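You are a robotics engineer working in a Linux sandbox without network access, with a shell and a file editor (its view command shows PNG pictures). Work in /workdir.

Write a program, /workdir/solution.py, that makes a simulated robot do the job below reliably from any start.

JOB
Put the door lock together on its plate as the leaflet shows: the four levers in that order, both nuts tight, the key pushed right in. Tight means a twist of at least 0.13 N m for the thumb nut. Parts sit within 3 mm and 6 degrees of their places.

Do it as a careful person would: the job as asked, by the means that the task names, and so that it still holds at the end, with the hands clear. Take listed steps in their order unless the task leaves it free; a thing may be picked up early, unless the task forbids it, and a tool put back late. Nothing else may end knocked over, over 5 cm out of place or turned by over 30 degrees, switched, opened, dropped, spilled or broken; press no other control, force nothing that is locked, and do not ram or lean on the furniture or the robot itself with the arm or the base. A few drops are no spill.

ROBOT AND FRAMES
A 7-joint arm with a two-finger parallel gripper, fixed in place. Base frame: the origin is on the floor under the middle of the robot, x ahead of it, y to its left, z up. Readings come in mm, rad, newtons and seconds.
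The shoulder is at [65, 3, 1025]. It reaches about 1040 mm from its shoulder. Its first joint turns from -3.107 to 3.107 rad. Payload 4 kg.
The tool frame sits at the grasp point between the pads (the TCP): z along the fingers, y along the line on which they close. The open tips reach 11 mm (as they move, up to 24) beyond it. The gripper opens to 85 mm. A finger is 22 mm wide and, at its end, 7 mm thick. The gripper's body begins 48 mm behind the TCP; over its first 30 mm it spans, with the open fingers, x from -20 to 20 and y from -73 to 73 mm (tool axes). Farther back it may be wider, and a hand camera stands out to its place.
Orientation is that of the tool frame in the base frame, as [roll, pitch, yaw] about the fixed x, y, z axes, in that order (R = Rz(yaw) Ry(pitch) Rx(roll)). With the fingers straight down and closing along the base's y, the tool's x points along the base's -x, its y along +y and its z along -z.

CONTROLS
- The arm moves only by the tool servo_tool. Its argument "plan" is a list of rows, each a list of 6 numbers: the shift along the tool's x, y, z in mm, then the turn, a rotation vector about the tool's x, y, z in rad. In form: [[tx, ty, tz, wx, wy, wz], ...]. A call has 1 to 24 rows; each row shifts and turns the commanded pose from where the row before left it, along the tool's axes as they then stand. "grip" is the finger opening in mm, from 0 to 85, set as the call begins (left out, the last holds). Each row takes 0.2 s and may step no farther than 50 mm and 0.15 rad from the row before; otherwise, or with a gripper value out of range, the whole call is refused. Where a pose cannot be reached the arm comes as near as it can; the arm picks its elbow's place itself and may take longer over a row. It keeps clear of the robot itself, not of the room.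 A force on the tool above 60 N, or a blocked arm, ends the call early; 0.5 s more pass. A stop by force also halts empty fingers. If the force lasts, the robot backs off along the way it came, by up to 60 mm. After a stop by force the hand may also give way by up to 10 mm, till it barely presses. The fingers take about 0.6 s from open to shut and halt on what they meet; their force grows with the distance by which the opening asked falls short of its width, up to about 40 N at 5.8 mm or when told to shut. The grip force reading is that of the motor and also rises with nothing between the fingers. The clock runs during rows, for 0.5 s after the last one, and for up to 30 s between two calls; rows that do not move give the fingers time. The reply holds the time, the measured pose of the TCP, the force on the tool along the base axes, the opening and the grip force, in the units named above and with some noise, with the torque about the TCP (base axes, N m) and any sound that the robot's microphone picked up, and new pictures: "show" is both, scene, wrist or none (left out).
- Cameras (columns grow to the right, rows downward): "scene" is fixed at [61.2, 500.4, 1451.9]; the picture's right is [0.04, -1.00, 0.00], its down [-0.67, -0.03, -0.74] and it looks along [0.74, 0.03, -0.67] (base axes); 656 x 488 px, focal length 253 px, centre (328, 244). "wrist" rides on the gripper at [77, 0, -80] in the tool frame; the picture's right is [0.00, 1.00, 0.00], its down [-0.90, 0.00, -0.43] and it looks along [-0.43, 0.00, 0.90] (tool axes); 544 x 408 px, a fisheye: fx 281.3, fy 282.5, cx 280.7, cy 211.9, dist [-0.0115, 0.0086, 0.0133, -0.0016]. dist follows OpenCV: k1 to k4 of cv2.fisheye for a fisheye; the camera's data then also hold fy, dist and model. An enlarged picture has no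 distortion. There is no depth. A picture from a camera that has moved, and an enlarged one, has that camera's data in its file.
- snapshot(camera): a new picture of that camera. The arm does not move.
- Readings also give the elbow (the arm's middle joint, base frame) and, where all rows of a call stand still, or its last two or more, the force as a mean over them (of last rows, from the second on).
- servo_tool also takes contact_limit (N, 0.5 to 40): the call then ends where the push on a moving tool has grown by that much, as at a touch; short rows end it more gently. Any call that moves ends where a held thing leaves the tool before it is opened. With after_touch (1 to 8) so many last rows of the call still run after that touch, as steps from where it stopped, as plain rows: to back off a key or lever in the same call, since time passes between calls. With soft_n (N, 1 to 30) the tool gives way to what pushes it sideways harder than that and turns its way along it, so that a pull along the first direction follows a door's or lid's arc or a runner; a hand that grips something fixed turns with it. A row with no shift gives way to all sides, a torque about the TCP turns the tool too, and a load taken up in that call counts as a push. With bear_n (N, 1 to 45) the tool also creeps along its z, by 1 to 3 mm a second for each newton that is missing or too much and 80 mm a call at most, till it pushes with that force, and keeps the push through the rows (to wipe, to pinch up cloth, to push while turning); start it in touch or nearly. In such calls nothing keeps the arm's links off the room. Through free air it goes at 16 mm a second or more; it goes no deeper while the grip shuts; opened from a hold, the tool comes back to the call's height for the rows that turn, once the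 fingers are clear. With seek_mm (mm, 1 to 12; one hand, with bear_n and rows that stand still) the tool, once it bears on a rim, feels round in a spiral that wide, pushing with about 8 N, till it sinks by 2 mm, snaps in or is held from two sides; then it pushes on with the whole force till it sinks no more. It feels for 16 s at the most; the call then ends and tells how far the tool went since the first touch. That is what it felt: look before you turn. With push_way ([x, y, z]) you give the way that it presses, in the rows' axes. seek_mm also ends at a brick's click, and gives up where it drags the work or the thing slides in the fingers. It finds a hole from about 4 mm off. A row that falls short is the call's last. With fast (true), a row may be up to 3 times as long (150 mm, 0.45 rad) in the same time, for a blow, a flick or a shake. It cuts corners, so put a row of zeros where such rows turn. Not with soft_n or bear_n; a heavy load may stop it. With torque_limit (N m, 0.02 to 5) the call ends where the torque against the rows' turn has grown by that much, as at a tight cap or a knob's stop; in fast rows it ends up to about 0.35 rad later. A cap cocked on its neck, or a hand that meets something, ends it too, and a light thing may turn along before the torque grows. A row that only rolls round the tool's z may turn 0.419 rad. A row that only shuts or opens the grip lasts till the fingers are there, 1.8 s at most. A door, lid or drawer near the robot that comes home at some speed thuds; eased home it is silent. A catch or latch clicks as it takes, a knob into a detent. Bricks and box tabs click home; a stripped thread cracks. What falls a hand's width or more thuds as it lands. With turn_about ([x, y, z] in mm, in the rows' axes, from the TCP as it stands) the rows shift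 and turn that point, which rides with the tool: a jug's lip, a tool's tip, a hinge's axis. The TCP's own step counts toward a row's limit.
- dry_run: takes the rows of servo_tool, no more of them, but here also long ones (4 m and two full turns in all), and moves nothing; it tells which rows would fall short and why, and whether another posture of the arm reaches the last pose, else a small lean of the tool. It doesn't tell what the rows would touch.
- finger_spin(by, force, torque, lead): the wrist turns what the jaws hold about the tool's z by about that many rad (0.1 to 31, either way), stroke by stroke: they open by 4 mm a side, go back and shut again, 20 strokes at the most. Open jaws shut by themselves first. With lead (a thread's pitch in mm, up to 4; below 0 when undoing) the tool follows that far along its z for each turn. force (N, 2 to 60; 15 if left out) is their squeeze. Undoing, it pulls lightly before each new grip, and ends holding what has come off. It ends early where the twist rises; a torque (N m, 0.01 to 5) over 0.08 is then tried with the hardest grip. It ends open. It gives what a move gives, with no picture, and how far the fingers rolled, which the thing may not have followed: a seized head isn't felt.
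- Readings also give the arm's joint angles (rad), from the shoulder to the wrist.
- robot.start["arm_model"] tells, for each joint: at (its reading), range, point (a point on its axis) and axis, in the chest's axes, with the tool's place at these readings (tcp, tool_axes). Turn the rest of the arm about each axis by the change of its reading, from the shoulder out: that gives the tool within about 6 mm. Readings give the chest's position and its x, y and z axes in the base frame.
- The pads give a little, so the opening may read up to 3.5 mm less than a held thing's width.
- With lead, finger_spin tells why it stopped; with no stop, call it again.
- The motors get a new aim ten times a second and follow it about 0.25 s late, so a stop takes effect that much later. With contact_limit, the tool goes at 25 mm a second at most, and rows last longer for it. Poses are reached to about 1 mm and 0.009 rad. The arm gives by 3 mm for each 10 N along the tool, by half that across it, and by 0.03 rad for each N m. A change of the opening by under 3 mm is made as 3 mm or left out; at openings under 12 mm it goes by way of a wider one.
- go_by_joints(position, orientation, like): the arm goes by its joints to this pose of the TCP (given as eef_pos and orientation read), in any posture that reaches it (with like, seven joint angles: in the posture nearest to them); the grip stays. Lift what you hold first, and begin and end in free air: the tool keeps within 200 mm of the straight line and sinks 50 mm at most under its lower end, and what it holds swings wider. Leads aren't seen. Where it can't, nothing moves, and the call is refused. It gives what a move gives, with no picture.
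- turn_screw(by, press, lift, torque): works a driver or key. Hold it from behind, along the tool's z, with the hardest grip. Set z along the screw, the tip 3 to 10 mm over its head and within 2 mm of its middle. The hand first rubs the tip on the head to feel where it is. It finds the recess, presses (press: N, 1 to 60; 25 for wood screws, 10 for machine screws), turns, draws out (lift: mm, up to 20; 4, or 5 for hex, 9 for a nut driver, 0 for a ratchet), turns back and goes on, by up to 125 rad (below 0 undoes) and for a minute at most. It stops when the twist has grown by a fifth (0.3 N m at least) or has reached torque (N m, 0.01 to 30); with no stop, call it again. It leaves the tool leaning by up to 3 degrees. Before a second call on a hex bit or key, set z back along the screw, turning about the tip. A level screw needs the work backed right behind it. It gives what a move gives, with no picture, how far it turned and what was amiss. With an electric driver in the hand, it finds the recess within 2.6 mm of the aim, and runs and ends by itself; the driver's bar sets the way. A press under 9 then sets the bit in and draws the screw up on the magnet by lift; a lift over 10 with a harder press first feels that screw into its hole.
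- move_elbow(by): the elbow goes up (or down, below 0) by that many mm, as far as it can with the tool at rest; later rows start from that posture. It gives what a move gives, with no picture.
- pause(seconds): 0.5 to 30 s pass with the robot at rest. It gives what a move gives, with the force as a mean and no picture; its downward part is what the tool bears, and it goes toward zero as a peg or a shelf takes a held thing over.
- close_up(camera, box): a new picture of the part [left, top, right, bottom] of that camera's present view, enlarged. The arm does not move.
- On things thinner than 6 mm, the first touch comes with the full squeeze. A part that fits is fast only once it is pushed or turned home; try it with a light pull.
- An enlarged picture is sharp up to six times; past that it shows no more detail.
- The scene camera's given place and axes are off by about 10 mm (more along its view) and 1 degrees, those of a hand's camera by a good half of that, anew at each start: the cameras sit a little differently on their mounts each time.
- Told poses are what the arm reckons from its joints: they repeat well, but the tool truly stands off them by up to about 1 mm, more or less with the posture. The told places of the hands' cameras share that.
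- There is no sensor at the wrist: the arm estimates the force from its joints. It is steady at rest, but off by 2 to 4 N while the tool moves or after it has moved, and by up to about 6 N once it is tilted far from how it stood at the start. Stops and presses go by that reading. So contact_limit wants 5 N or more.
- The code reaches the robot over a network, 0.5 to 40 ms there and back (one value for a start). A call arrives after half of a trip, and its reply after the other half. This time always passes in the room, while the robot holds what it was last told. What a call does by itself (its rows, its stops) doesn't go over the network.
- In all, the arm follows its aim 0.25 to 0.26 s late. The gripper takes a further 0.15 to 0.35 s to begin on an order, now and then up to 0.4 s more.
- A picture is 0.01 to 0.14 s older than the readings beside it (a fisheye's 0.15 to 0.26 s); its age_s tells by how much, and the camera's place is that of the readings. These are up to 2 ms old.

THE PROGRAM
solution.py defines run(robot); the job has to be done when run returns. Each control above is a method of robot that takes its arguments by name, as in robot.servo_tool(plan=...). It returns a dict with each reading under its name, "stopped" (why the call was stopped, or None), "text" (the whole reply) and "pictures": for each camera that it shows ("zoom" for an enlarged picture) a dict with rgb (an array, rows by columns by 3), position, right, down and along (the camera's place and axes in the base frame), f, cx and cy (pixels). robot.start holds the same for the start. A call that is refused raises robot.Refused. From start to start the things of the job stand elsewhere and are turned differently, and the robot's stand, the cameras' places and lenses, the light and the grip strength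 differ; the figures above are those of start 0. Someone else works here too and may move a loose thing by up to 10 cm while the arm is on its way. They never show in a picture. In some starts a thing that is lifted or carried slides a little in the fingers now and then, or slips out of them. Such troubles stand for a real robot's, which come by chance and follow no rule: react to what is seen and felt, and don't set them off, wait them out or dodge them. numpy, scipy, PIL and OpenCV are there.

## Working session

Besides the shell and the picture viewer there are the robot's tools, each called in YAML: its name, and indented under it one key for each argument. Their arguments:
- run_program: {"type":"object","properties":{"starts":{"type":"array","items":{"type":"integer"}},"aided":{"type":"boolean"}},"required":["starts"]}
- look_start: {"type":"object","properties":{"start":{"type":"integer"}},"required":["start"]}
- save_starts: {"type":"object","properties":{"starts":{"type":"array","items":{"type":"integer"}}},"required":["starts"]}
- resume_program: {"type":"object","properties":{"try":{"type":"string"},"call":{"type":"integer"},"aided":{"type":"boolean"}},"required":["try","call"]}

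Start 0 reads:
time: 0.0
eef_pos: [443.0, -9.8, 1065.7]
orientation: [3.14, 0.0, 3.14]
contact_force: [0.0, 0.0, 0.0]
torque: [0.0, 0.0, 0.0]
grip_width: 85.2
grip_force: 0.1
joint angles: [2.136, -0.724, 1.382, 1.623, 0.71, 1.655, 2.398]
elbow: [215.9, -225.9, 1344.1]
chest position: [0.1, 0.0, 1024.6]
chest axes: [[1.0, 0.0, 0.0], [0.0, 1.0, 0.0], [0.0, 0.0, 1.0]]
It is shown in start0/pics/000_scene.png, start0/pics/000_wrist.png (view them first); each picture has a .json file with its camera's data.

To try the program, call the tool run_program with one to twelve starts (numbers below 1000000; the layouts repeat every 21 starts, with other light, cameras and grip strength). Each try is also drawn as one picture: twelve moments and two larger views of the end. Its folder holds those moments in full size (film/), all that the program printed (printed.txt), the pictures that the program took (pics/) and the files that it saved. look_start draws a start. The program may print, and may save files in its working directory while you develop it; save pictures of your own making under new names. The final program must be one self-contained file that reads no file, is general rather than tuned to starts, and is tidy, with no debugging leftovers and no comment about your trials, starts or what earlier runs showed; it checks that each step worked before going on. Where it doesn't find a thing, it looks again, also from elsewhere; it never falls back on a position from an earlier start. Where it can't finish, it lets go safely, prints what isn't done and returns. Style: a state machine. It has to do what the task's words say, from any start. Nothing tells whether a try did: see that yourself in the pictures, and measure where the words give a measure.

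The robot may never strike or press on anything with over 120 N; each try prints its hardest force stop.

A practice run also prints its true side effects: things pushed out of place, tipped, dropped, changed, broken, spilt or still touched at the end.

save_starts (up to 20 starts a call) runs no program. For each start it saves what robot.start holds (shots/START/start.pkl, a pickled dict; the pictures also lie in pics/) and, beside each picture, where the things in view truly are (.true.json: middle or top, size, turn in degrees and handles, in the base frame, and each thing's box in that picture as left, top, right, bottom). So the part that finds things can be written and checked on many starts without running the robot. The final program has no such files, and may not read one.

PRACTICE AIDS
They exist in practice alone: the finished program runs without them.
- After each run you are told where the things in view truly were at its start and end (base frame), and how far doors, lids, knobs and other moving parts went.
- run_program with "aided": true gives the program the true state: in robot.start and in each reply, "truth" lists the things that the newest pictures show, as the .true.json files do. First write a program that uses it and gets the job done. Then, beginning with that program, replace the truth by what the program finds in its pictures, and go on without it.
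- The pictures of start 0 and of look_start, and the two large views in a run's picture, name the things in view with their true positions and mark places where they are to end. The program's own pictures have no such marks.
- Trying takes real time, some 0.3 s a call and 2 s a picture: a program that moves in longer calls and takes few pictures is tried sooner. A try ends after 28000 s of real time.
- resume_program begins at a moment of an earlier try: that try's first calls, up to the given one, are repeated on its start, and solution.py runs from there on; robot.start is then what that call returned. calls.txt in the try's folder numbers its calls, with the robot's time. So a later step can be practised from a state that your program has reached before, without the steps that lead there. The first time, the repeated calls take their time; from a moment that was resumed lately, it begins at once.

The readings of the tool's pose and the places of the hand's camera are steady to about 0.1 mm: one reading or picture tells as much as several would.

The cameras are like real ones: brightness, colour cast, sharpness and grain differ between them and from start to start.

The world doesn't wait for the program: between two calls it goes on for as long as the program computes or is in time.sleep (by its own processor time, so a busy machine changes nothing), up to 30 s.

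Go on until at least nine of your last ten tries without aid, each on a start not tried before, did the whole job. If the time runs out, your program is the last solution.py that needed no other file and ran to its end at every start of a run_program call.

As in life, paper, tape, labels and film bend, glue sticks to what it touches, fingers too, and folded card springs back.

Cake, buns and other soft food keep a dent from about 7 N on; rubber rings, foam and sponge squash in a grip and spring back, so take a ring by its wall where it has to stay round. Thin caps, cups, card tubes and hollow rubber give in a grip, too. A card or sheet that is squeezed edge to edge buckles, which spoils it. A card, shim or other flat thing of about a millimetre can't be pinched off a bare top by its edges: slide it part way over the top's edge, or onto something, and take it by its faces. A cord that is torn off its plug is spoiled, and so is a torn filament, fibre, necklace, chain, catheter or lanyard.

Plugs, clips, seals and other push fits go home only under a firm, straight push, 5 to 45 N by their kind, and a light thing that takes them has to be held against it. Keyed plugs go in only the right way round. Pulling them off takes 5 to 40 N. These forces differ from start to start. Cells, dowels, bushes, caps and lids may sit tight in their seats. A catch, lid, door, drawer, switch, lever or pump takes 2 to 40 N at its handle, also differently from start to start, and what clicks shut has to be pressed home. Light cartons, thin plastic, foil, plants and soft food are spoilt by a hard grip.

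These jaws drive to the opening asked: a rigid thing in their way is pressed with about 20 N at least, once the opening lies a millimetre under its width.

```bash
cd /workdir; ls -laR . | head -50; cat start0/pics/*.json; nproc; free -g; python3 -c "import cv2, numpy, scipy; print(cv2.__version__, numpy.__version__, scipy.__version__)"
```

```text
.:
total 16
drwxr-xr-x  4 agent agent 4096 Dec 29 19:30 .
drwxr-xr-x 22 root  root  4096 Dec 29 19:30 ..
drwxr-xr-x  2 agent agent 4096 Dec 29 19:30 pics
drwxr-xr-x  3 agent agent 4096 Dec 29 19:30 start0

./pics:
total 8
drwxr-xr-x 2 agent agent 4096 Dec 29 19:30 .
drwxr-xr-x 4 agent agent 4096 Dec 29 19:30 ..

./start0:
total 12
drwxr-xr-x 3 agent agent 4096 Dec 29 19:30 .
drwxr-xr-x 4 agent agent 4096 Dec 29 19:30 ..
drwxr-xr-x 2 agent agent 4096 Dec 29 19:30 pics

./start0/pics:
total 820
drwxr-xr-x 2 agent agent   4096 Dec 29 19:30 .
drwxr-xr-x 3 agent agent   4096 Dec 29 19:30 ..
-rw-r--r-- 1 agent agent    195 Jan  1  1970 000_scene.json
-rw-r--r-- 1 agent agent 484550 Jan  1  1970 000_scene.png
-rw-r--r-- 1 agent agent    268 Jan  1  1970 000_wrist.json
-rw-r--r-- 1 agent agent 334074 Jan  1  1970 000_wrist.png
{"position": [61.2, 500.4, 1451.9], "right": [0.0375, -0.9993, 0.0], "down": [-0.6704, -0.0252, -0.7416], "along": [0.7411, 0.0278, -0.6708], "f": 252.8, "cx": 328.0, "cy": 244.0, "age_s": 0.034}{"position": [367.2, -9.7, 1146.1], "right": [0.0021, 1.0, 0.0004], "down": [0.9018, -0.0021, 0.432], "along": [0.432, -0.0006, -0.9018], "f": 281.3, "cx": 280.7, "cy": 211.9, "fy": 282.5, "dist": [-0.0115, 0.0086, 0.0133, -0.0016], "model": "fisheye", "age_s": 0.188}2
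               total        used        free      shared  buff/cache   available
Mem:               3           0           3           0           0           3
Swap:              0           0           0
4.12.0 2.3.5 1.16.1
```

View /workdir/start0/pics/000_scene.png

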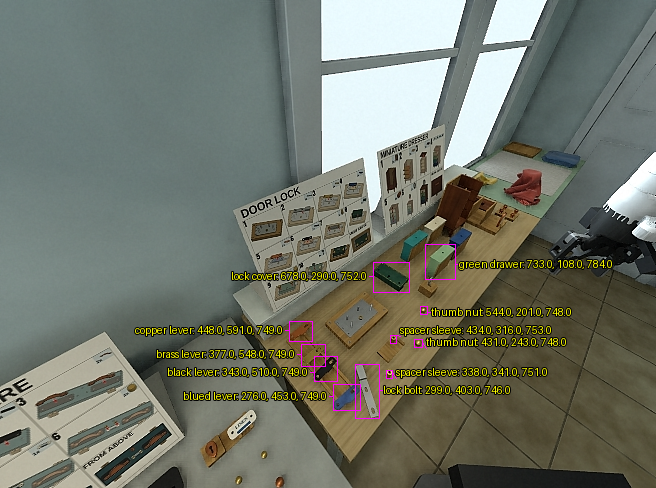

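View /workdir/start0/pics/000_wrist.png

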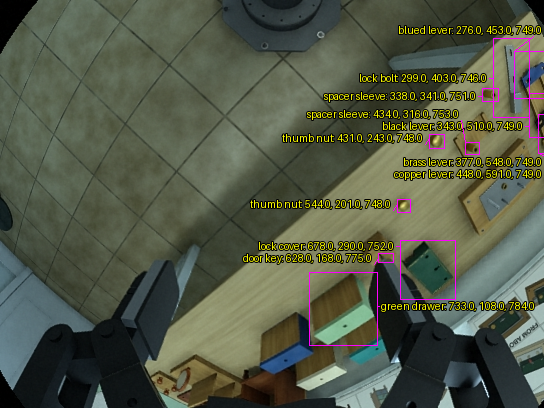

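save_starts:
  starts: [0,1,2,3,4,5,6,7,8,9,10,11,12,13,14,15,16,17,18,19]

```text
shots/0: start.pkl, pics/000_scene.true.json, pics/000_wrist.true.json
shots/1: start.pkl, pics/000_scene.true.json, pics/000_wrist.true.json
shots/2: start.pkl, pics/000_scene.true.json, pics/000_wrist.true.json
shots/3: start.pkl, pics/000_scene.true.json, pics/000_wrist.true.json
shots/4: start.pkl, pics/000_scene.true.json, pics/000_wrist.true.json
shots/5: start.pkl, pics/000_scene.true.json, pics/000_wrist.true.json
shots/6: start.pkl, pics/000_scene.true.json, pics/000_wrist.true.json
shots/7: start.pkl, pics/000_scene.true.json, pics/000_wrist.true.json
shots/8: start.pkl, pics/000_scene.true.json, pics/000_wrist.true.json
shots/9: start.pkl, pics/000_scene.true.json, pics/000_wrist.true.json
shots/10: start.pkl, pics/000_scene.true.json, pics/000_wrist.true.json
shots/11: start.pkl, pics/000_scene.true.json, pics/000_wrist.true.json
shots/12: start.pkl, pics/000_scene.true.json, pics/000_wrist.true.json
shots/13: start.pkl, pics/000_scene.true.json, pics/000_wrist.true.json
shots/14: start.pkl, pics/000_scene.true.json, pics/000_wrist.true.json
shots/15: start.pkl, pics/000_scene.true.json, pics/000_wrist.true.json
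shots/16: start.pkl, pics/000_scene.true.json, pics/000_wrist.true.json
shots/17: start.pkl, pics/000_scene.true.json, pics/000_wrist.true.json
shots/18: start.pkl, pics/000_scene.true.json, pics/000_wrist.true.json
shots/19: start.pkl, pics/000_scene.true.json, pics/000_wrist.true.json
```

look_start:
  start: 1

```text
time: 0.0
eef_pos: [432.3, 313.4, 998.3]
orientation: [3.14, 0.0, 3.14]
contact_force: [0.0, 0.0, 0.0]
torque: [0.0, 0.0, 0.0]
grip_width: 85.1
grip_force: 0.1
joint angles: [0.562, 0.471, -0.213, 1.41, 0.099, 1.269, 2.358]
elbow: [224.0, 96.0, 1399.8]
chest position: [-0.1, -0.0, 1024.8]
chest axes: [[1.0, 0.0, 0.0], [0.0, 1.0, 0.0], [0.0, 0.0, 1.0]]
pictures: runs/002_start1/pics/000_scene.png, runs/002_start1/pics/000_wrist.png
```

```bash
cd /workdir; ls shots/0 shots/0/pics; cat shots/0/pics/000_scene.true.json; echo; cat shots/0/pics/000_wrist.true.json; python3 -c "
import pickle
d=pickle.load(open('shots/0/start.pkl','rb'))
for k,v in d.items():
    if k=='pictures':
        for c,p in v.items(): print(c,{a:(b if a!='rgb' else b.shape) for a,b in p.items()})
    else: print(k,v)
"
```

```text
shots/0:
pics
start.pkl

shots/0/pics:
000_scene.json
000_scene.png
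000_scene.true.json
000_wrist.json
000_wrist.png
000_wrist.true.json
{"time_s": 0.0, "things": [{"name": "lock bolt", "centre": [299.0, 403.0, 746.0], "size": [121.0, 21.0, 13.0], "yaw": 16.0, "tilt": 0, "foot_top_z": [740.0, 753.0], "box": [355, 364, 379, 418]}, {"name": "brass lever", "centre": [377.0, 548.0, 749.0], "size": [75.0, 23.0, 3.0], "yaw": -45.0, "tilt": 0, "foot_top_z": [748.0, 751.0], "box": [301, 344, 325, 366]}, {"name": "blued lever", "centre": [276.0, 453.0, 749.0], "size": [75.0, 26.0, 3.0], "yaw": -50.0, "tilt": 0, "foot_top_z": [748.0, 751.0], "box": [333, 384, 360, 410]}, {"name": "copper lever", "centre": [448.0, 591.0, 749.0], "size": [75.0, 25.0, 3.0], "yaw": -49.0, "tilt": 9, "foot_top_z": [742.0, 757.0], "box": [289, 321, 312, 341]}, {"name": "black lever", "centre": [343.0, 510.0, 749.0], "size": [75.0, 24.0, 3.0], "yaw": -41.0, "tilt": 0, "foot_top_z": [748.0, 751.0], "box": [314, 356, 337, 381]}, {"name": "spacer sleeve", "centre": [338.0, 341.0, 751.0], "size": [14.0, 14.0, 22.0], "yaw": 68.0, "tilt": 0, "foot_top_z": [740.0, 762.0], "box": [386, 370, 392, 378]}, {"name": "spacer sleeve", "centre": [434.0, 316.0, 753.0], "size": [14.0, 14.0, 22.0], "yaw": -1.0, "tilt": 0, "foot_top_z": [742.0, 764.0], "box": [390, 335, 396, 343]}, {"name": "lock cover", "centre": [678.0, 290.0, 752.0], "size": [114.0, 58.0, 25.0], "yaw": -131.0, "tilt": 0, "foot_top_z": [740.0, 765.0], "box": [373, 262, 409, 292]}, {"name": "door key", "centre": [628.0, 168.0, 775.0], "size": [26.0, 15.0, 67.0], "yaw": -45.0, "tilt": 0, "foot_top_z": [742.0, 809.0]}, {"name": "thumb nut", "centre": [431.0, 243.0, 748.0], "size": [19.0, 19.0, 16.0], "yaw": 147.0, "tilt": 0, "foot_top_z": [740.0, 756.0], "box": [414, 339, 422, 347]}, {"name": "thumb nut", "centre": [544.0, 201.0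, 748.0], "size": [19.0, 19.0, 16.0], "yaw": 33.0, "tilt": 0, "foot_top_z": [740.0, 756.0], "box": [420, 306, 427, 314]}, {"name": "green drawer", "centre": [733.0, 108.0, 784.0], "size": [106.0, 40.0, 89.0], "yaw": -45.0, "tilt": 0, "foot_top_z": [740.0, 829.0], "box": [425, 244, 455, 279]}]}
{"time_s": 0.0, "things": [{"name": "lock bolt", "centre": [299.0, 403.0, 746.0], "size": [121.0, 21.0, 13.0], "yaw": 16.0, "tilt": 0, "foot_top_z": [740.0, 753.0], "box": [493, 38, 529, 117]}, {"name": "brass lever", "centre": [377.0, 548.0, 749.0], "size": [75.0, 23.0, 3.0], "yaw": -45.0, "tilt": 0, "foot_top_z": [748.0, 751.0], "box": [538, 114, 567, 153]}, {"name": "blued lever", "centre": [276.0, 453.0, 749.0], "size": [75.0, 26.0, 3.0], "yaw": -50.0, "tilt": 0, "foot_top_z": [748.0, 751.0], "box": [514, 51, 553, 98]}, {"name": "copper lever", "centre": [448.0, 591.0, 749.0], "size": [75.0, 25.0, 3.0], "yaw": -49.0, "tilt": 9, "foot_top_z": [742.0, 757.0], "box": [545, 153, 566, 185]}, {"name": "black lever", "centre": [343.0, 510.0, 749.0], "size": [75.0, 24.0, 3.0], "yaw": -41.0, "tilt": 0, "foot_top_z": [748.0, 751.0], "box": [529, 93, 562, 137]}, {"name": "spacer sleeve", "centre": [338.0, 341.0, 751.0], "size": [14.0, 14.0, 22.0], "yaw": 68.0, "tilt": 0, "foot_top_z": [740.0, 762.0], "box": [482, 88, 498, 101]}, {"name": "spacer sleeve", "centre": [434.0, 316.0, 753.0], "size": [14.0, 14.0, 22.0], "yaw": -1.0, "tilt": 0, "foot_top_z": [742.0, 764.0], "box": [465, 142, 479, 154]}, {"name": "lock cover", "centre": [678.0, 290.0, 752.0], "size": [114.0, 58.0, 25.0], "yaw": -131.0, "tilt": 0, "foot_top_z": [740.0, 765.0], "box": [400, 240, 455, 299]}, {"name": "door key", "centre": [628.0, 168.0, 775.0], "size": [26.0, 15.0, 67.0], "yaw": -45.0, "tilt": 0, "foot_top_z": [742.0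, 809.0], "box": [378, 253, 393, 262]}, {"name": "thumb nut", "centre": [431.0, 243.0, 748.0], "size": [19.0, 19.0, 16.0], "yaw": 147.0, "tilt": 0, "foot_top_z": [740.0, 756.0], "box": [429, 134, 444, 148]}, {"name": "thumb nut", "centre": [544.0, 201.0, 748.0], "size": [19.0, 19.0, 16.0], "yaw": 33.0, "tilt": 0, "foot_top_z": [740.0, 756.0], "box": [397, 199, 410, 212]}, {"name": "green drawer", "centre": [733.0, 108.0, 784.0], "size": [106.0, 40.0, 89.0], "yaw": -45.0, "tilt": 0, "foot_top_z": [740.0, 829.0], "box": [309, 272, 377, 345]}]}stopped None
text time: 0.0
eef_pos: [443.0, -9.8, 1065.7]
orientation: [3.14, 0.0, 3.14]
contact_force: [0.0, 0.0, 0.0]
torque: [0.0, 0.0, 0.0]
grip_width: 85.2
grip_force: 0.1
joint angles: [2.136, -0.724, 1.382, 1.623, 0.71, 1.655, 2.398]
elbow: [215.9, -225.9, 1344.1]
chest position: [0.1, 0.0, 1024.6]
chest axes: [[1.0, 0.0, 0.0], [0.0, 1.0, 0.0], [0.0, 0.0, 1.0]]
time 0.0
eef_pos [443.0, -9.8, 1065.7]
orientation [3.14, 0.0, 3.14]
contact_force [0.0, 0.0, 0.0]
torque [0.0, 0.0, 0.0]
grip_width 85.2
grip_force 0.1
joint angles [2.136, -0.724, 1.382, 1.623, 0.71, 1.655, 2.398]
elbow [215.9, -225.9, 1344.1]
chest position [0.1, 0.0, 1024.6]
chest axes [[1.0, 0.0, 0.0], [0.0, 1.0, 0.0], [0.0, 0.0, 1.0]]
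scene {'position': array([  61.2,  500.4, 1451.9]), 'right': array([ 0.0375, -0.9993,  0.    ]), 'down': array([-0.6704, -0.0252, -0.7416]), 'along': array([ 0.7411,  0.0278, -0.6708]), 'f': 252.8, 'cx': 328.0, 'cy': 244.0, 'age_s': 0.034, 'rgb': (488, 656, 3)}
wrist {'position': array([ 367.2,   -9.7, 1146.1]), 'right': array([2.1e-03, 1.0e+00, 4.0e-04]), 'down': array([ 0.9018, -0.0021,  0.432 ]), 'along': array([ 4.320e-01, -6.000e-04, -9.018e-01]), 'f': 281.3, 'cx': 280.7, 'cy': 211.9, 'fy': 282.5, 'dist': array([-0.0115,  0.0086,  0.0133, -0.0016]), 'model': 'fisheye', 'age_s': 0.188, 'rgb': (408, 544, 3)}
arm_model {'at': [2.13681, -0.72379, 1.38248, 1.62246, 0.71087, 1.6544, 2.39861], 'range': [[-3.05433, 3.05433], [-2.19911, 2.19911], [-3.05433, 3.05433], [0.03491, 2.53073], [-3.05433, 3.05433], [-2.04204, 2.04204], [-3.05433, 3.05433]], 'point': [[60.0, 0.0, -128.4], [64.5, 2.9, 0.0], [144.6, -111.3, 157.6], [215.8, -225.6, 319.4], [365.4, -81.9, 341.3], [443.1, -10.5, 350.3], [443.1, -10.1, 182.8]], 'axis': [[0.0, 0.0, 1.0], [-0.844, -0.5363, 0.0], [-0.3552, 0.559, -0.7492], [-0.5528, 0.5208, 0.6506], [-0.7345, -0.6733, -0.0851], [-0.6758, 0.7371, 0.0006], [-0.0008, -0.0015, 1.0]], 'slides': [False, False, False, False, False, False, False], 'tcp': [443.2, -9.9, 40.8], 'tool_axes': [[-1.0, 0.0009, -0.0008], [0.0009, 1.0, 0.0015], [0.0008, 0.0015, -1.0]]}
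```

View /workdir/runs/002_start1/pics/000_scene.png

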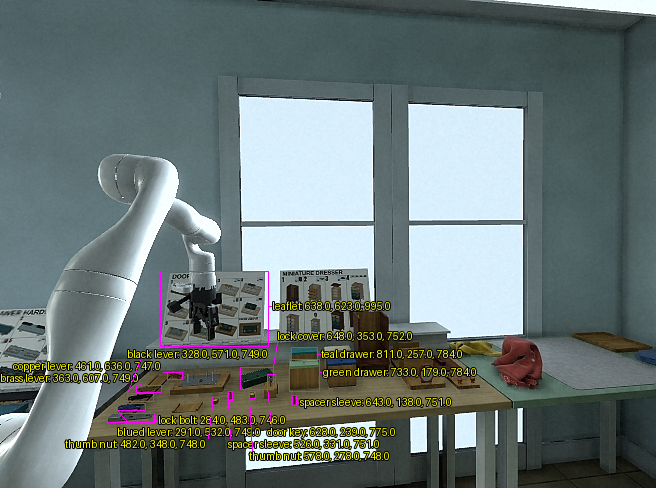

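View /workdir/runs/002_start1/pics/000_wrist.png

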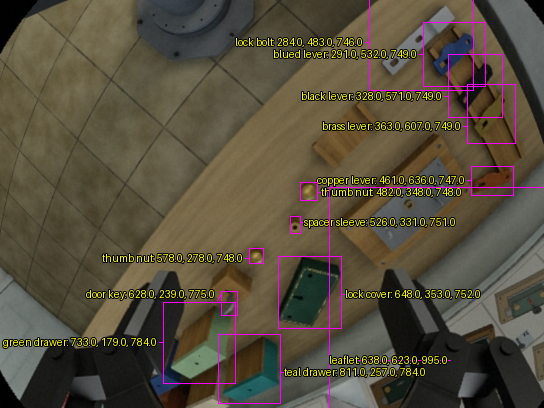

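```bash
cd /workdir; mkdir -p dev; cat > dev/mont.py <<'E'
import pickle, numpy as np, cv2, json
for part in range(3):
    rows=[]
    ims=[]
    for s in range(part*9,min(20,part*9+9)):
        d=pickle.load(open(f'shots/{s}/start.pkl','rb'))
        im=d['pictures']['scene']['rgb'][:,:,::-1].copy()
        im=cv2.resize(im,(656,488))
        cv2.putText(im,str(s),(10,30),0,1,(0,0,255),2)
        ims.append(im)
    while len(ims)%3: ims.append(np.zeros_like(ims[0]))
    cv2.imwrite(f'dev/m{part}.png',np.vstack([np.hstack(ims[i:i+3]) for i in range(0,len(ims),3)]))
for s in range(20):
    d=pickle.load(open(f'shots/{s}/start.pkl','rb'))
    p=d['pictures']['scene']; w=d['pictures']['wrist']
    print(s,d['eef_pos'],d['orientation'],d['joint angles'],d['chest position'],p['position'],p['along'],p['f'],p['rgb'].shape,w['f'],w['cx'],w['cy'],w['rgb'].shape, w.get('dist'))
E
python3 dev/mont.py
python3 - <<'E'
import json
for s in range(20):
    T={}
    print('---',s)
    seen=set()
    for c in ('scene','wrist'):
        for t in json.load(open(f'/workdir/shots/{s}/pics/000_{c}.true.json'))['things']:
            k=(t['name'],tuple(t.get('centre',t.get('top',[]))))
            if k in seen: continue
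            seen.add(k)
            print('  ',{a:b for a,b in t.items() if a!='box'})
    if s>=3: break
E
```

```text
0 [443.0, -9.8, 1065.7] [3.14, 0.0, 3.14] [2.136, -0.724, 1.382, 1.623, 0.71, 1.655, 2.398] [0.1, 0.0, 1024.6] [  61.2  500.4 1451.9] [ 0.7411  0.0278 -0.6708] 252.8 (488, 656, 3) 281.3 280.7 211.9 (408, 544, 3) [-0.0115  0.0086  0.0133 -0.0016]
1 [432.3, 313.4, 998.3] [3.14, 0.0, 3.14] [0.562, 0.471, -0.213, 1.41, 0.099, 1.269, 2.358] [-0.1, -0.0, 1024.8] [  61.7 -490.3 1295.9] [ 0.7705  0.6374 -0.0091] 256.2 (488, 656, 3) 281.3 280.7 211.9 (408, 544, 3) [-0.0115  0.0086  0.0133 -0.0016]
2 [160.5, 395.5, 1007.9] [-3.141, 0.0, -3.14] [1.325, 0.276, 0.007, 1.66, -0.002, 1.206, 1.826] [-0.1, -0.1, 1024.8] [ 224.2 -485.9 1452.9] [ 0.2747  0.9384 -0.2097] 280.1 (488, 656, 3) 281.3 280.7 211.9 (408, 544, 3) [-0.0115  0.0086  0.0133 -0.0016]
3 [454.8, 294.1, 1027.3] [-3.142, 0.0, -3.142] [0.538, 0.463, -0.162, 1.323, 0.075, 1.361, 2.442] [-0.1, 0.0, 1024.8] [  55.6 -489.  1447.5] [ 0.3757  0.7351 -0.5644] 307.3 (488, 656, 3) 281.3 280.7 211.9 (408, 544, 3) [-0.0115  0.0086  0.0133 -0.0016]
4 [428.7, 153.5, 1025.1] [3.142, 0.0, 3.142] [-0.23, 0.354, -0.855, 1.627, 0.278, 1.286, 2.468] [-0.0, 0.0, 1024.8] [  58.5  493.1 1285.6] [ 0.5594 -0.4566 -0.6918] 279.8 (488, 656, 3) 281.3 280.7 211.9 (408, 544, 3) [-0.0115  0.0086  0.0133 -0.0016]
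5 [218.1, -405.1, 1082.4] [3.141, 0.0, 3.141] [-0.935, 0.298, 0.374, 1.4, -0.108, 1.463, -1.834] [-0.1, 0.1, 1024.7] [  51.5  638.5 1446.4] [ 0.1002 -0.7643 -0.6371] 269.9 (488, 656, 3) 281.3 280.7 211.9 (408, 544, 3) [-0.0115  0.0086  0.0133 -0.0016]
6 [-7.0, 459.7, 1020.0] [-3.142, 0.0, 3.142] [1.658, 0.398, -0.08, 1.445, 0.031, 1.3, 1.4] [0.1, 0.0, 1024.9] [ 219.1  498.8 1440.9] [-0.0597 -0.0787 -0.9951] 322.0 (488, 656, 3) 281.3 280.7 211.9 (408, 544, 3) [-0.0115  0.0086  0.0133 -0.0016]
7 [218.4, 404.4, 1015.4] [3.141, -0.002, 3.138] [1.19, 0.328, -0.003, 1.56, 0.0, 1.253, 1.943] [0.2, 0.2, 1024.7] [ 226.6  645.3 1449.3] [ 0.4423 -0.3107 -0.8413] 280.7 (488, 656, 3) 281.3 280.7 211.9 (408, 544, 3) [-0.0115  0.0086  0.0133 -0.0016]
8 [177.6, 424.2, 1023.5] [-3.141, 0.0, -3.141] [1.299, 0.335, 0.002, 1.524, -0.002, 1.283, 1.845] [-0.0, -0.1, 1024.8] [  62.   646.  1447.8] [ 0.7938 -0.2678 -0.546 ] 258.7 (488, 656, 3) 281.3 280.7 211.9 (408, 544, 3) [-0.0115  0.0086  0.0133 -0.0016]
9 [404.2, 164.3, 1074.1] [3.14, 0.0, 3.141] [-0.162, 0.248, -0.773, 1.559, 0.173, 1.407, 2.517] [0.0, -0.2, 1024.6] [  58.9  647.7 1444. ] [ 0.5901 -0.1495 -0.7934] 321.2 (488, 656, 3) 281.3 280.7 211.9 (408, 544, 3) [-0.0115  0.0086  0.0133 -0.0016]
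10 [478.5, 257.6, 1070.0] [3.142, 0.002, 3.142] [0.316, 0.469, -0.4, 1.208, 0.178, 1.496, 2.452] [-0.0, -0.0, 1024.6] [ 225.   492.8 1283.6] [ 0.3264 -0.4781 -0.8154] 238.6 (488, 656, 3) 281.3 280.7 211.9 (408, 544, 3) [-0.0115  0.0086  0.0133 -0.0016]
11 [338.2, 314.7, 1045.4] [3.14, 0.001, -3.14] [0.759, 0.279, -0.113, 1.534, 0.033, 1.328, 2.265] [0.1, 0.1, 1025.0] [ 403.2 -488.  1287.4] [ 0.2167  0.794  -0.5681] 296.0 (488, 656, 3) 281.3 280.7 211.9 (408, 544, 3) [-0.0115  0.0086  0.0133 -0.0016]
12 [324.8, 325.3, 999.8] [3.141, 0.0, 3.141] [0.876, 0.307, -0.01, 1.642, 0.003, 1.19, 2.253] [-0.1, 0.2, 1024.9] [  56.7 -486.7 1294.1] [ 0.445   0.886  -0.1305] 250.8 (488, 656, 3) 281.3 280.7 211.9 (408, 544, 3) [-0.0115  0.0086  0.0133 -0.0016]
13 [455.7, 69.3, 1079.1] [3.14, 0.002, 3.14] [-0.599, 0.419, -1.154, 1.478, 0.382, 1.489, 2.588] [0.1, 0.0, 1024.7] [ 219.4  494.3 1442. ] [-0.037  -0.3774 -0.9253] 262.2 (488, 656, 3) 281.3 280.7 211.9 (408, 544, 3) [-0.0115  0.0086  0.0133 -0.0016]
14 [287.1, 329.8, 1023.0] [3.142, 0.0, 3.142] [0.963, 0.246, -0.002, 1.649, 0.0, 1.246, 2.176] [-0.2, -0.1, 1024.9] [  58.3 -489.8 1294.6] [ 0.5474  0.6781 -0.4905] 254.2 (488, 656, 3) 281.3 280.7 211.9 (408, 544, 3) [-0.0115  0.0086  0.0133 -0.0016]
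15 [423.8, 178.6, 1054.6] [-3.141, 0.0, -3.14] [-0.002, 0.293, -0.611, 1.541, 0.169, 1.36, 2.519] [0.1, -0.0, 1024.7] [  59.  -638.3 1292.6] [ 0.593   0.7744 -0.2204] 278.7 (488, 656, 3) 281.3 280.7 211.9 (408, 544, 3) [-0.0115  0.0086  0.0133 -0.0016]
16 [439.4, 134.3, 1087.4] [3.14, 0.001, 3.14] [-0.368, 0.365, -1.021, 1.456, 0.311, 1.489, 2.494] [-0.1, -0.0, 1024.8] [ 228.7  495.2 1290.7] [ 0.5792 -0.3177 -0.7507] 267.2 (488, 656, 3) 281.3 280.7 211.9 (408, 544, 3) [-0.0115  0.0086  0.0133 -0.0016]
17 [343.1, 244.9, 1074.8] [-3.141, 0.0, -3.142] [0.529, 0.164, -0.216, 1.59, 0.037, 1.391, 2.393] [-0.1, 0.2, 1024.8] [ 223.6  640.4 1284.9] [ 0.2421 -0.635  -0.7336] 276.5 (488, 656, 3) 281.3 280.7 211.9 (408, 544, 3) [-0.0115  0.0086  0.0133 -0.0016]
18 [459.5, 8.1, 1065.5] [3.141, 0.0, -3.141] [-0.829, 0.731, -1.648, 1.518, 0.731, 1.662, 2.377] [0.1, -0.0, 1024.8] [ 225.9  492.3 1284.4] [ 0.3964 -0.5054 -0.7665] 235.0 (488, 656, 3) 281.3 280.7 211.9 (408, 544, 3) [-0.0115  0.0086  0.0133 -0.0016]
19 [341.5, 308.2, 1073.6] [3.14, 0.0, 3.142] [0.789, 0.258, -0.051, 1.47, 0.014, 1.414, 2.302] [0.1, -0.0, 1024.7] [ 219.4 -635.8 1296.9] [-0.0429  0.94   -0.3385] 330.9 (488, 656, 3) 281.3 280.7 211.9 (408, 544, 3) [-0.0115  0.0086  0.0133 -0.0016]
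--- 0
   {'name': 'lock bolt', 'centre': [299.0, 403.0, 746.0], 'size': [121.0, 21.0, 13.0], 'yaw': 16.0, 'tilt': 0, 'foot_top_z': [740.0, 753.0]}
   {'name': 'brass lever', 'centre': [377.0, 548.0, 749.0], 'size': [75.0, 23.0, 3.0], 'yaw': -45.0, 'tilt': 0, 'foot_top_z': [748.0, 751.0]}
   {'name': 'blued lever', 'centre': [276.0, 453.0, 749.0], 'size': [75.0, 26.0, 3.0], 'yaw': -50.0, 'tilt': 0, 'foot_top_z': [748.0, 751.0]}
   {'name': 'copper lever', 'centre': [448.0, 591.0, 749.0], 'size': [75.0, 25.0, 3.0], 'yaw': -49.0, 'tilt': 9, 'foot_top_z': [742.0, 757.0]}
   {'name': 'black lever', 'centre': [343.0, 510.0, 749.0], 'size': [75.0, 24.0, 3.0], 'yaw': -41.0, 'tilt': 0, 'foot_top_z': [748.0, 751.0]}
   {'name': 'spacer sleeve', 'centre': [338.0, 341.0, 751.0], 'size': [14.0, 14.0, 22.0], 'yaw': 68.0, 'tilt': 0, 'foot_top_z': [740.0, 762.0]}
   {'name': 'spacer sleeve', 'centre': [434.0, 316.0, 753.0], 'size': [14.0, 14.0, 22.0], 'yaw': -1.0, 'tilt': 0, 'foot_top_z': [742.0, 764.0]}
   {'name': 'lock cover', 'centre': [678.0, 290.0, 752.0], 'size': [114.0, 58.0, 25.0], 'yaw': -131.0, 'tilt': 0, 'foot_top_z': [740.0, 765.0]}
   {'name': 'door key', 'centre': [628.0, 168.0, 775.0], 'size': [26.0, 15.0, 67.0], 'yaw': -45.0, 'tilt': 0, 'foot_top_z': [742.0, 809.0]}
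   {'name': 'thumb nut', 'centre': [431.0, 243.0, 748.0], 'size': [19.0, 19.0, 16.0], 'yaw': 147.0, 'tilt': 0, 'foot_top_z': [740.0, 756.0]}
   {'name': 'thumb nut', 'centre': [544.0, 201.0, 748.0], 'size': [19.0, 19.0, 16.0], 'yaw': 33.0, 'tilt': 0, 'foot_top_z': [740.0, 756.0]}
   {'name': 'green drawer', 'centre': [733.0, 108.0, 784.0], 'size': [106.0, 40.0, 89.0], 'yaw': -45.0, 'tilt': 0, 'foot_top_z': [740.0, 829.0]}
--- 1
   {'name': 'lock bolt', 'centre': [284.0, 483.0, 746.0], 'size': [121.0, 21.0, 13.0], 'yaw': 137.0, 'tilt': 0, 'foot_top_z': [740.0, 753.0]}
   {'name': 'brass lever', 'centre': [363.0, 607.0, 749.0], 'size': [75.0, 23.0, 3.0], 'yaw': -39.0, 'tilt': 0, 'foot_top_z': [748.0, 751.0]}
   {'name': 'blued lever', 'centre': [291.0, 532.0, 749.0], 'size': [75.0, 26.0, 3.0], 'yaw': -45.0, 'tilt': 0, 'foot_top_z': [748.0, 751.0]}
   {'name': 'copper lever', 'centre': [461.0, 636.0, 747.0], 'size': [75.0, 25.0, 3.0], 'yaw': -70.0, 'tilt': 8, 'foot_top_z': [740.0, 754.0]}
   {'name': 'black lever', 'centre': [328.0, 571.0, 749.0], 'size': [75.0, 24.0, 3.0], 'yaw': -37.0, 'tilt': 0, 'foot_top_z': [748.0, 751.0]}
   {'name': 'spacer sleeve', 'centre': [643.0, 138.0, 751.0], 'size': [14.0, 14.0, 22.0], 'yaw': -48.0, 'tilt': 0, 'foot_top_z': [740.0, 762.0]}
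   {'name': 'spacer sleeve', 'centre': [526.0, 331.0, 751.0], 'size': [14.0, 14.0, 22.0], 'yaw': -134.0, 'tilt': 0, 'foot_top_z': [740.0, 762.0]}
   {'name': 'lock cover', 'centre': [648.0, 353.0, 752.0], 'size': [114.0, 58.0, 25.0], 'yaw': -19.0, 'tilt': 0, 'foot_top_z': [740.0, 765.0]}
   {'name': 'door key', 'centre': [628.0, 239.0, 775.0], 'size': [26.0, 15.0, 67.0], 'yaw': -45.0, 'tilt': 0, 'foot_top_z': [742.0, 809.0]}
   {'name': 'thumb nut', 'centre': [482.0, 348.0, 748.0], 'size': [19.0, 19.0, 16.0], 'yaw': -18.0, 'tilt': 0, 'foot_top_z': [740.0, 756.0]}
   {'name': 'thumb nut', 'centre': [578.0, 278.0, 748.0], 'size': [19.0, 19.0, 16.0], 'yaw': -97.0, 'tilt': 0, 'foot_top_z': [740.0, 756.0]}
   {'name': 'leaflet', 'centre': [638.0, 623.0, 995.0], 'size': [420.0, 136.0, 290.0], 'yaw': -45.0, 'tilt': 0, 'foot_top_z': [850.0, 1140.0]}
   {'name': 'green drawer', 'centre': [733.0, 179.0, 784.0], 'size': [106.0, 40.0, 89.0], 'yaw': -45.0, 'tilt': 0, 'foot_top_z': [740.0, 829.0]}
   {'name': 'teal drawer', 'centre': [811.0, 257.0, 784.0], 'size': [106.0, 40.0, 89.0], 'yaw': -45.0, 'tilt': 0, 'foot_top_z': [740.0, 829.0]}
--- 2
   {'name': 'lock bolt', 'centre': [315.0, 501.0, 757.0], 'size': [121.0, 21.0, 13.0], 'yaw': 4.0, 'tilt': 12, 'foot_top_z': [740.0, 775.0]}
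   {'name': 'brass lever', 'centre': [306.0, 661.0, 749.0], 'size': [75.0, 23.0, 3.0], 'yaw': -44.0, 'tilt': 9, 'foot_top_z': [742.0, 756.0]}
   {'name': 'blued lever', 'centre': [210.0, 575.0, 747.0], 'size': [75.0, 26.0, 3.0], 'yaw': -53.0, 'tilt': 24, 'foot_top_z': [738.0, 756.0]}
   {'name': 'copper lever', 'centre': [363.0, 737.0, 749.0], 'size': [75.0, 25.0, 3.0], 'yaw': -51.0, 'tilt': 0, 'foot_top_z': [748.0, 751.0]}
   {'name': 'black lever', 'centre': [256.0, 634.0, 749.0], 'size': [75.0, 24.0, 3.0], 'yaw': -49.0, 'tilt': 0, 'foot_top_z': [748.0, 751.0]}
   {'name': 'spacer sleeve', 'centre': [639.0, 379.0, 751.0], 'size': [14.0, 14.0, 22.0], 'yaw': 168.0, 'tilt': 0, 'foot_top_z': [740.0, 762.0]}
   {'name': 'lock cover', 'centre': [578.0, 471.0, 752.0], 'size': [114.0, 58.0, 25.0], 'yaw': 8.0, 'tilt': 0, 'foot_top_z': [740.0, 765.0]}
   {'name': 'door key', 'centre': [557.0, 309.0, 775.0], 'size': [26.0, 15.0, 67.0], 'yaw': -45.0, 'tilt': 0, 'foot_top_z': [742.0, 809.0]}
   {'name': 'thumb nut', 'centre': [476.0, 388.0, 748.0], 'size': [19.0, 19.0, 16.0], 'yaw': -4.0, 'tilt': 0, 'foot_top_z': [740.0, 756.0]}
   {'name': 'thumb nut', 'centre': [370.0, 355.0, 748.0], 'size': [19.0, 19.0, 16.0], 'yaw': -132.0, 'tilt': 0, 'foot_top_z': [740.0, 756.0]}
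   {'name': 'knurled nut', 'centre': [7.0, 693.0, 749.0], 'size': [16.0, 16.0, 19.0], 'yaw': 135.0, 'tilt': 0, 'foot_top_z': [740.0, 759.0]}
   {'name': 'knurled nut', 'centre': [46.0, 732.0, 749.0], 'size': [16.0, 16.0, 19.0], 'yaw': 135.0, 'tilt': 0, 'foot_top_z': [740.0, 759.0]}
--- 3
   {'name': 'lock bolt', 'centre': [501.0, 491.0, 746.0], 'size': [121.0, 21.0, 13.0], 'yaw': -137.0, 'tilt': 0, 'foot_top_z': [740.0, 753.0]}
   {'name': 'brass lever', 'centre': [441.0, 543.0, 749.0], 'size': [75.0, 23.0, 3.0], 'yaw': -48.0, 'tilt': 0, 'foot_top_z': [748.0, 751.0]}
   {'name': 'blued lever', 'centre': [384.0, 432.0, 748.0], 'size': [75.0, 26.0, 3.0], 'yaw': -42.0, 'tilt': 10, 'foot_top_z': [740.0, 756.0]}
   {'name': 'copper lever', 'centre': [478.0, 575.0, 749.0], 'size': [75.0, 25.0, 3.0], 'yaw': -45.0, 'tilt': 0, 'foot_top_z': [748.0, 751.0]}
   {'name': 'black lever', 'centre': [405.0, 505.0, 749.0], 'size': [75.0, 24.0, 3.0], 'yaw': -45.0, 'tilt': 0, 'foot_top_z': [748.0, 751.0]}
   {'name': 'spacer sleeve', 'centre': [583.0, 538.0, 751.0], 'size': [14.0, 14.0, 22.0], 'yaw': -170.0, 'tilt': 0, 'foot_top_z': [740.0, 762.0]}
   {'name': 'lock cover', 'centre': [732.0, 315.0, 752.0], 'size': [114.0, 58.0, 25.0], 'yaw': 14.0, 'tilt': 0, 'foot_top_z': [740.0, 765.0]}
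   {'name': 'door key', 'centre': [698.0, 168.0, 775.0], 'size': [26.0, 15.0, 67.0], 'yaw': -45.0, 'tilt': 0, 'foot_top_z': [742.0, 809.0]}
   {'name': 'thumb nut', 'centre': [544.0, 253.0, 748.0], 'size': [19.0, 19.0, 16.0], 'yaw': 59.0, 'tilt': 0, 'foot_top_z': [740.0, 756.0]}
   {'name': 'thumb nut', 'centre': [608.0, 266.0, 748.0], 'size': [19.0, 19.0, 16.0], 'yaw': -93.0, 'tilt': 0, 'foot_top_z': [740.0, 756.0]}
   {'name': 'leaflet', 'centre': [708.0, 553.0, 995.0], 'size': [420.0, 136.0, 290.0], 'yaw': -45.0, 'tilt': 0, 'foot_top_z': [850.0, 1140.0]}
```

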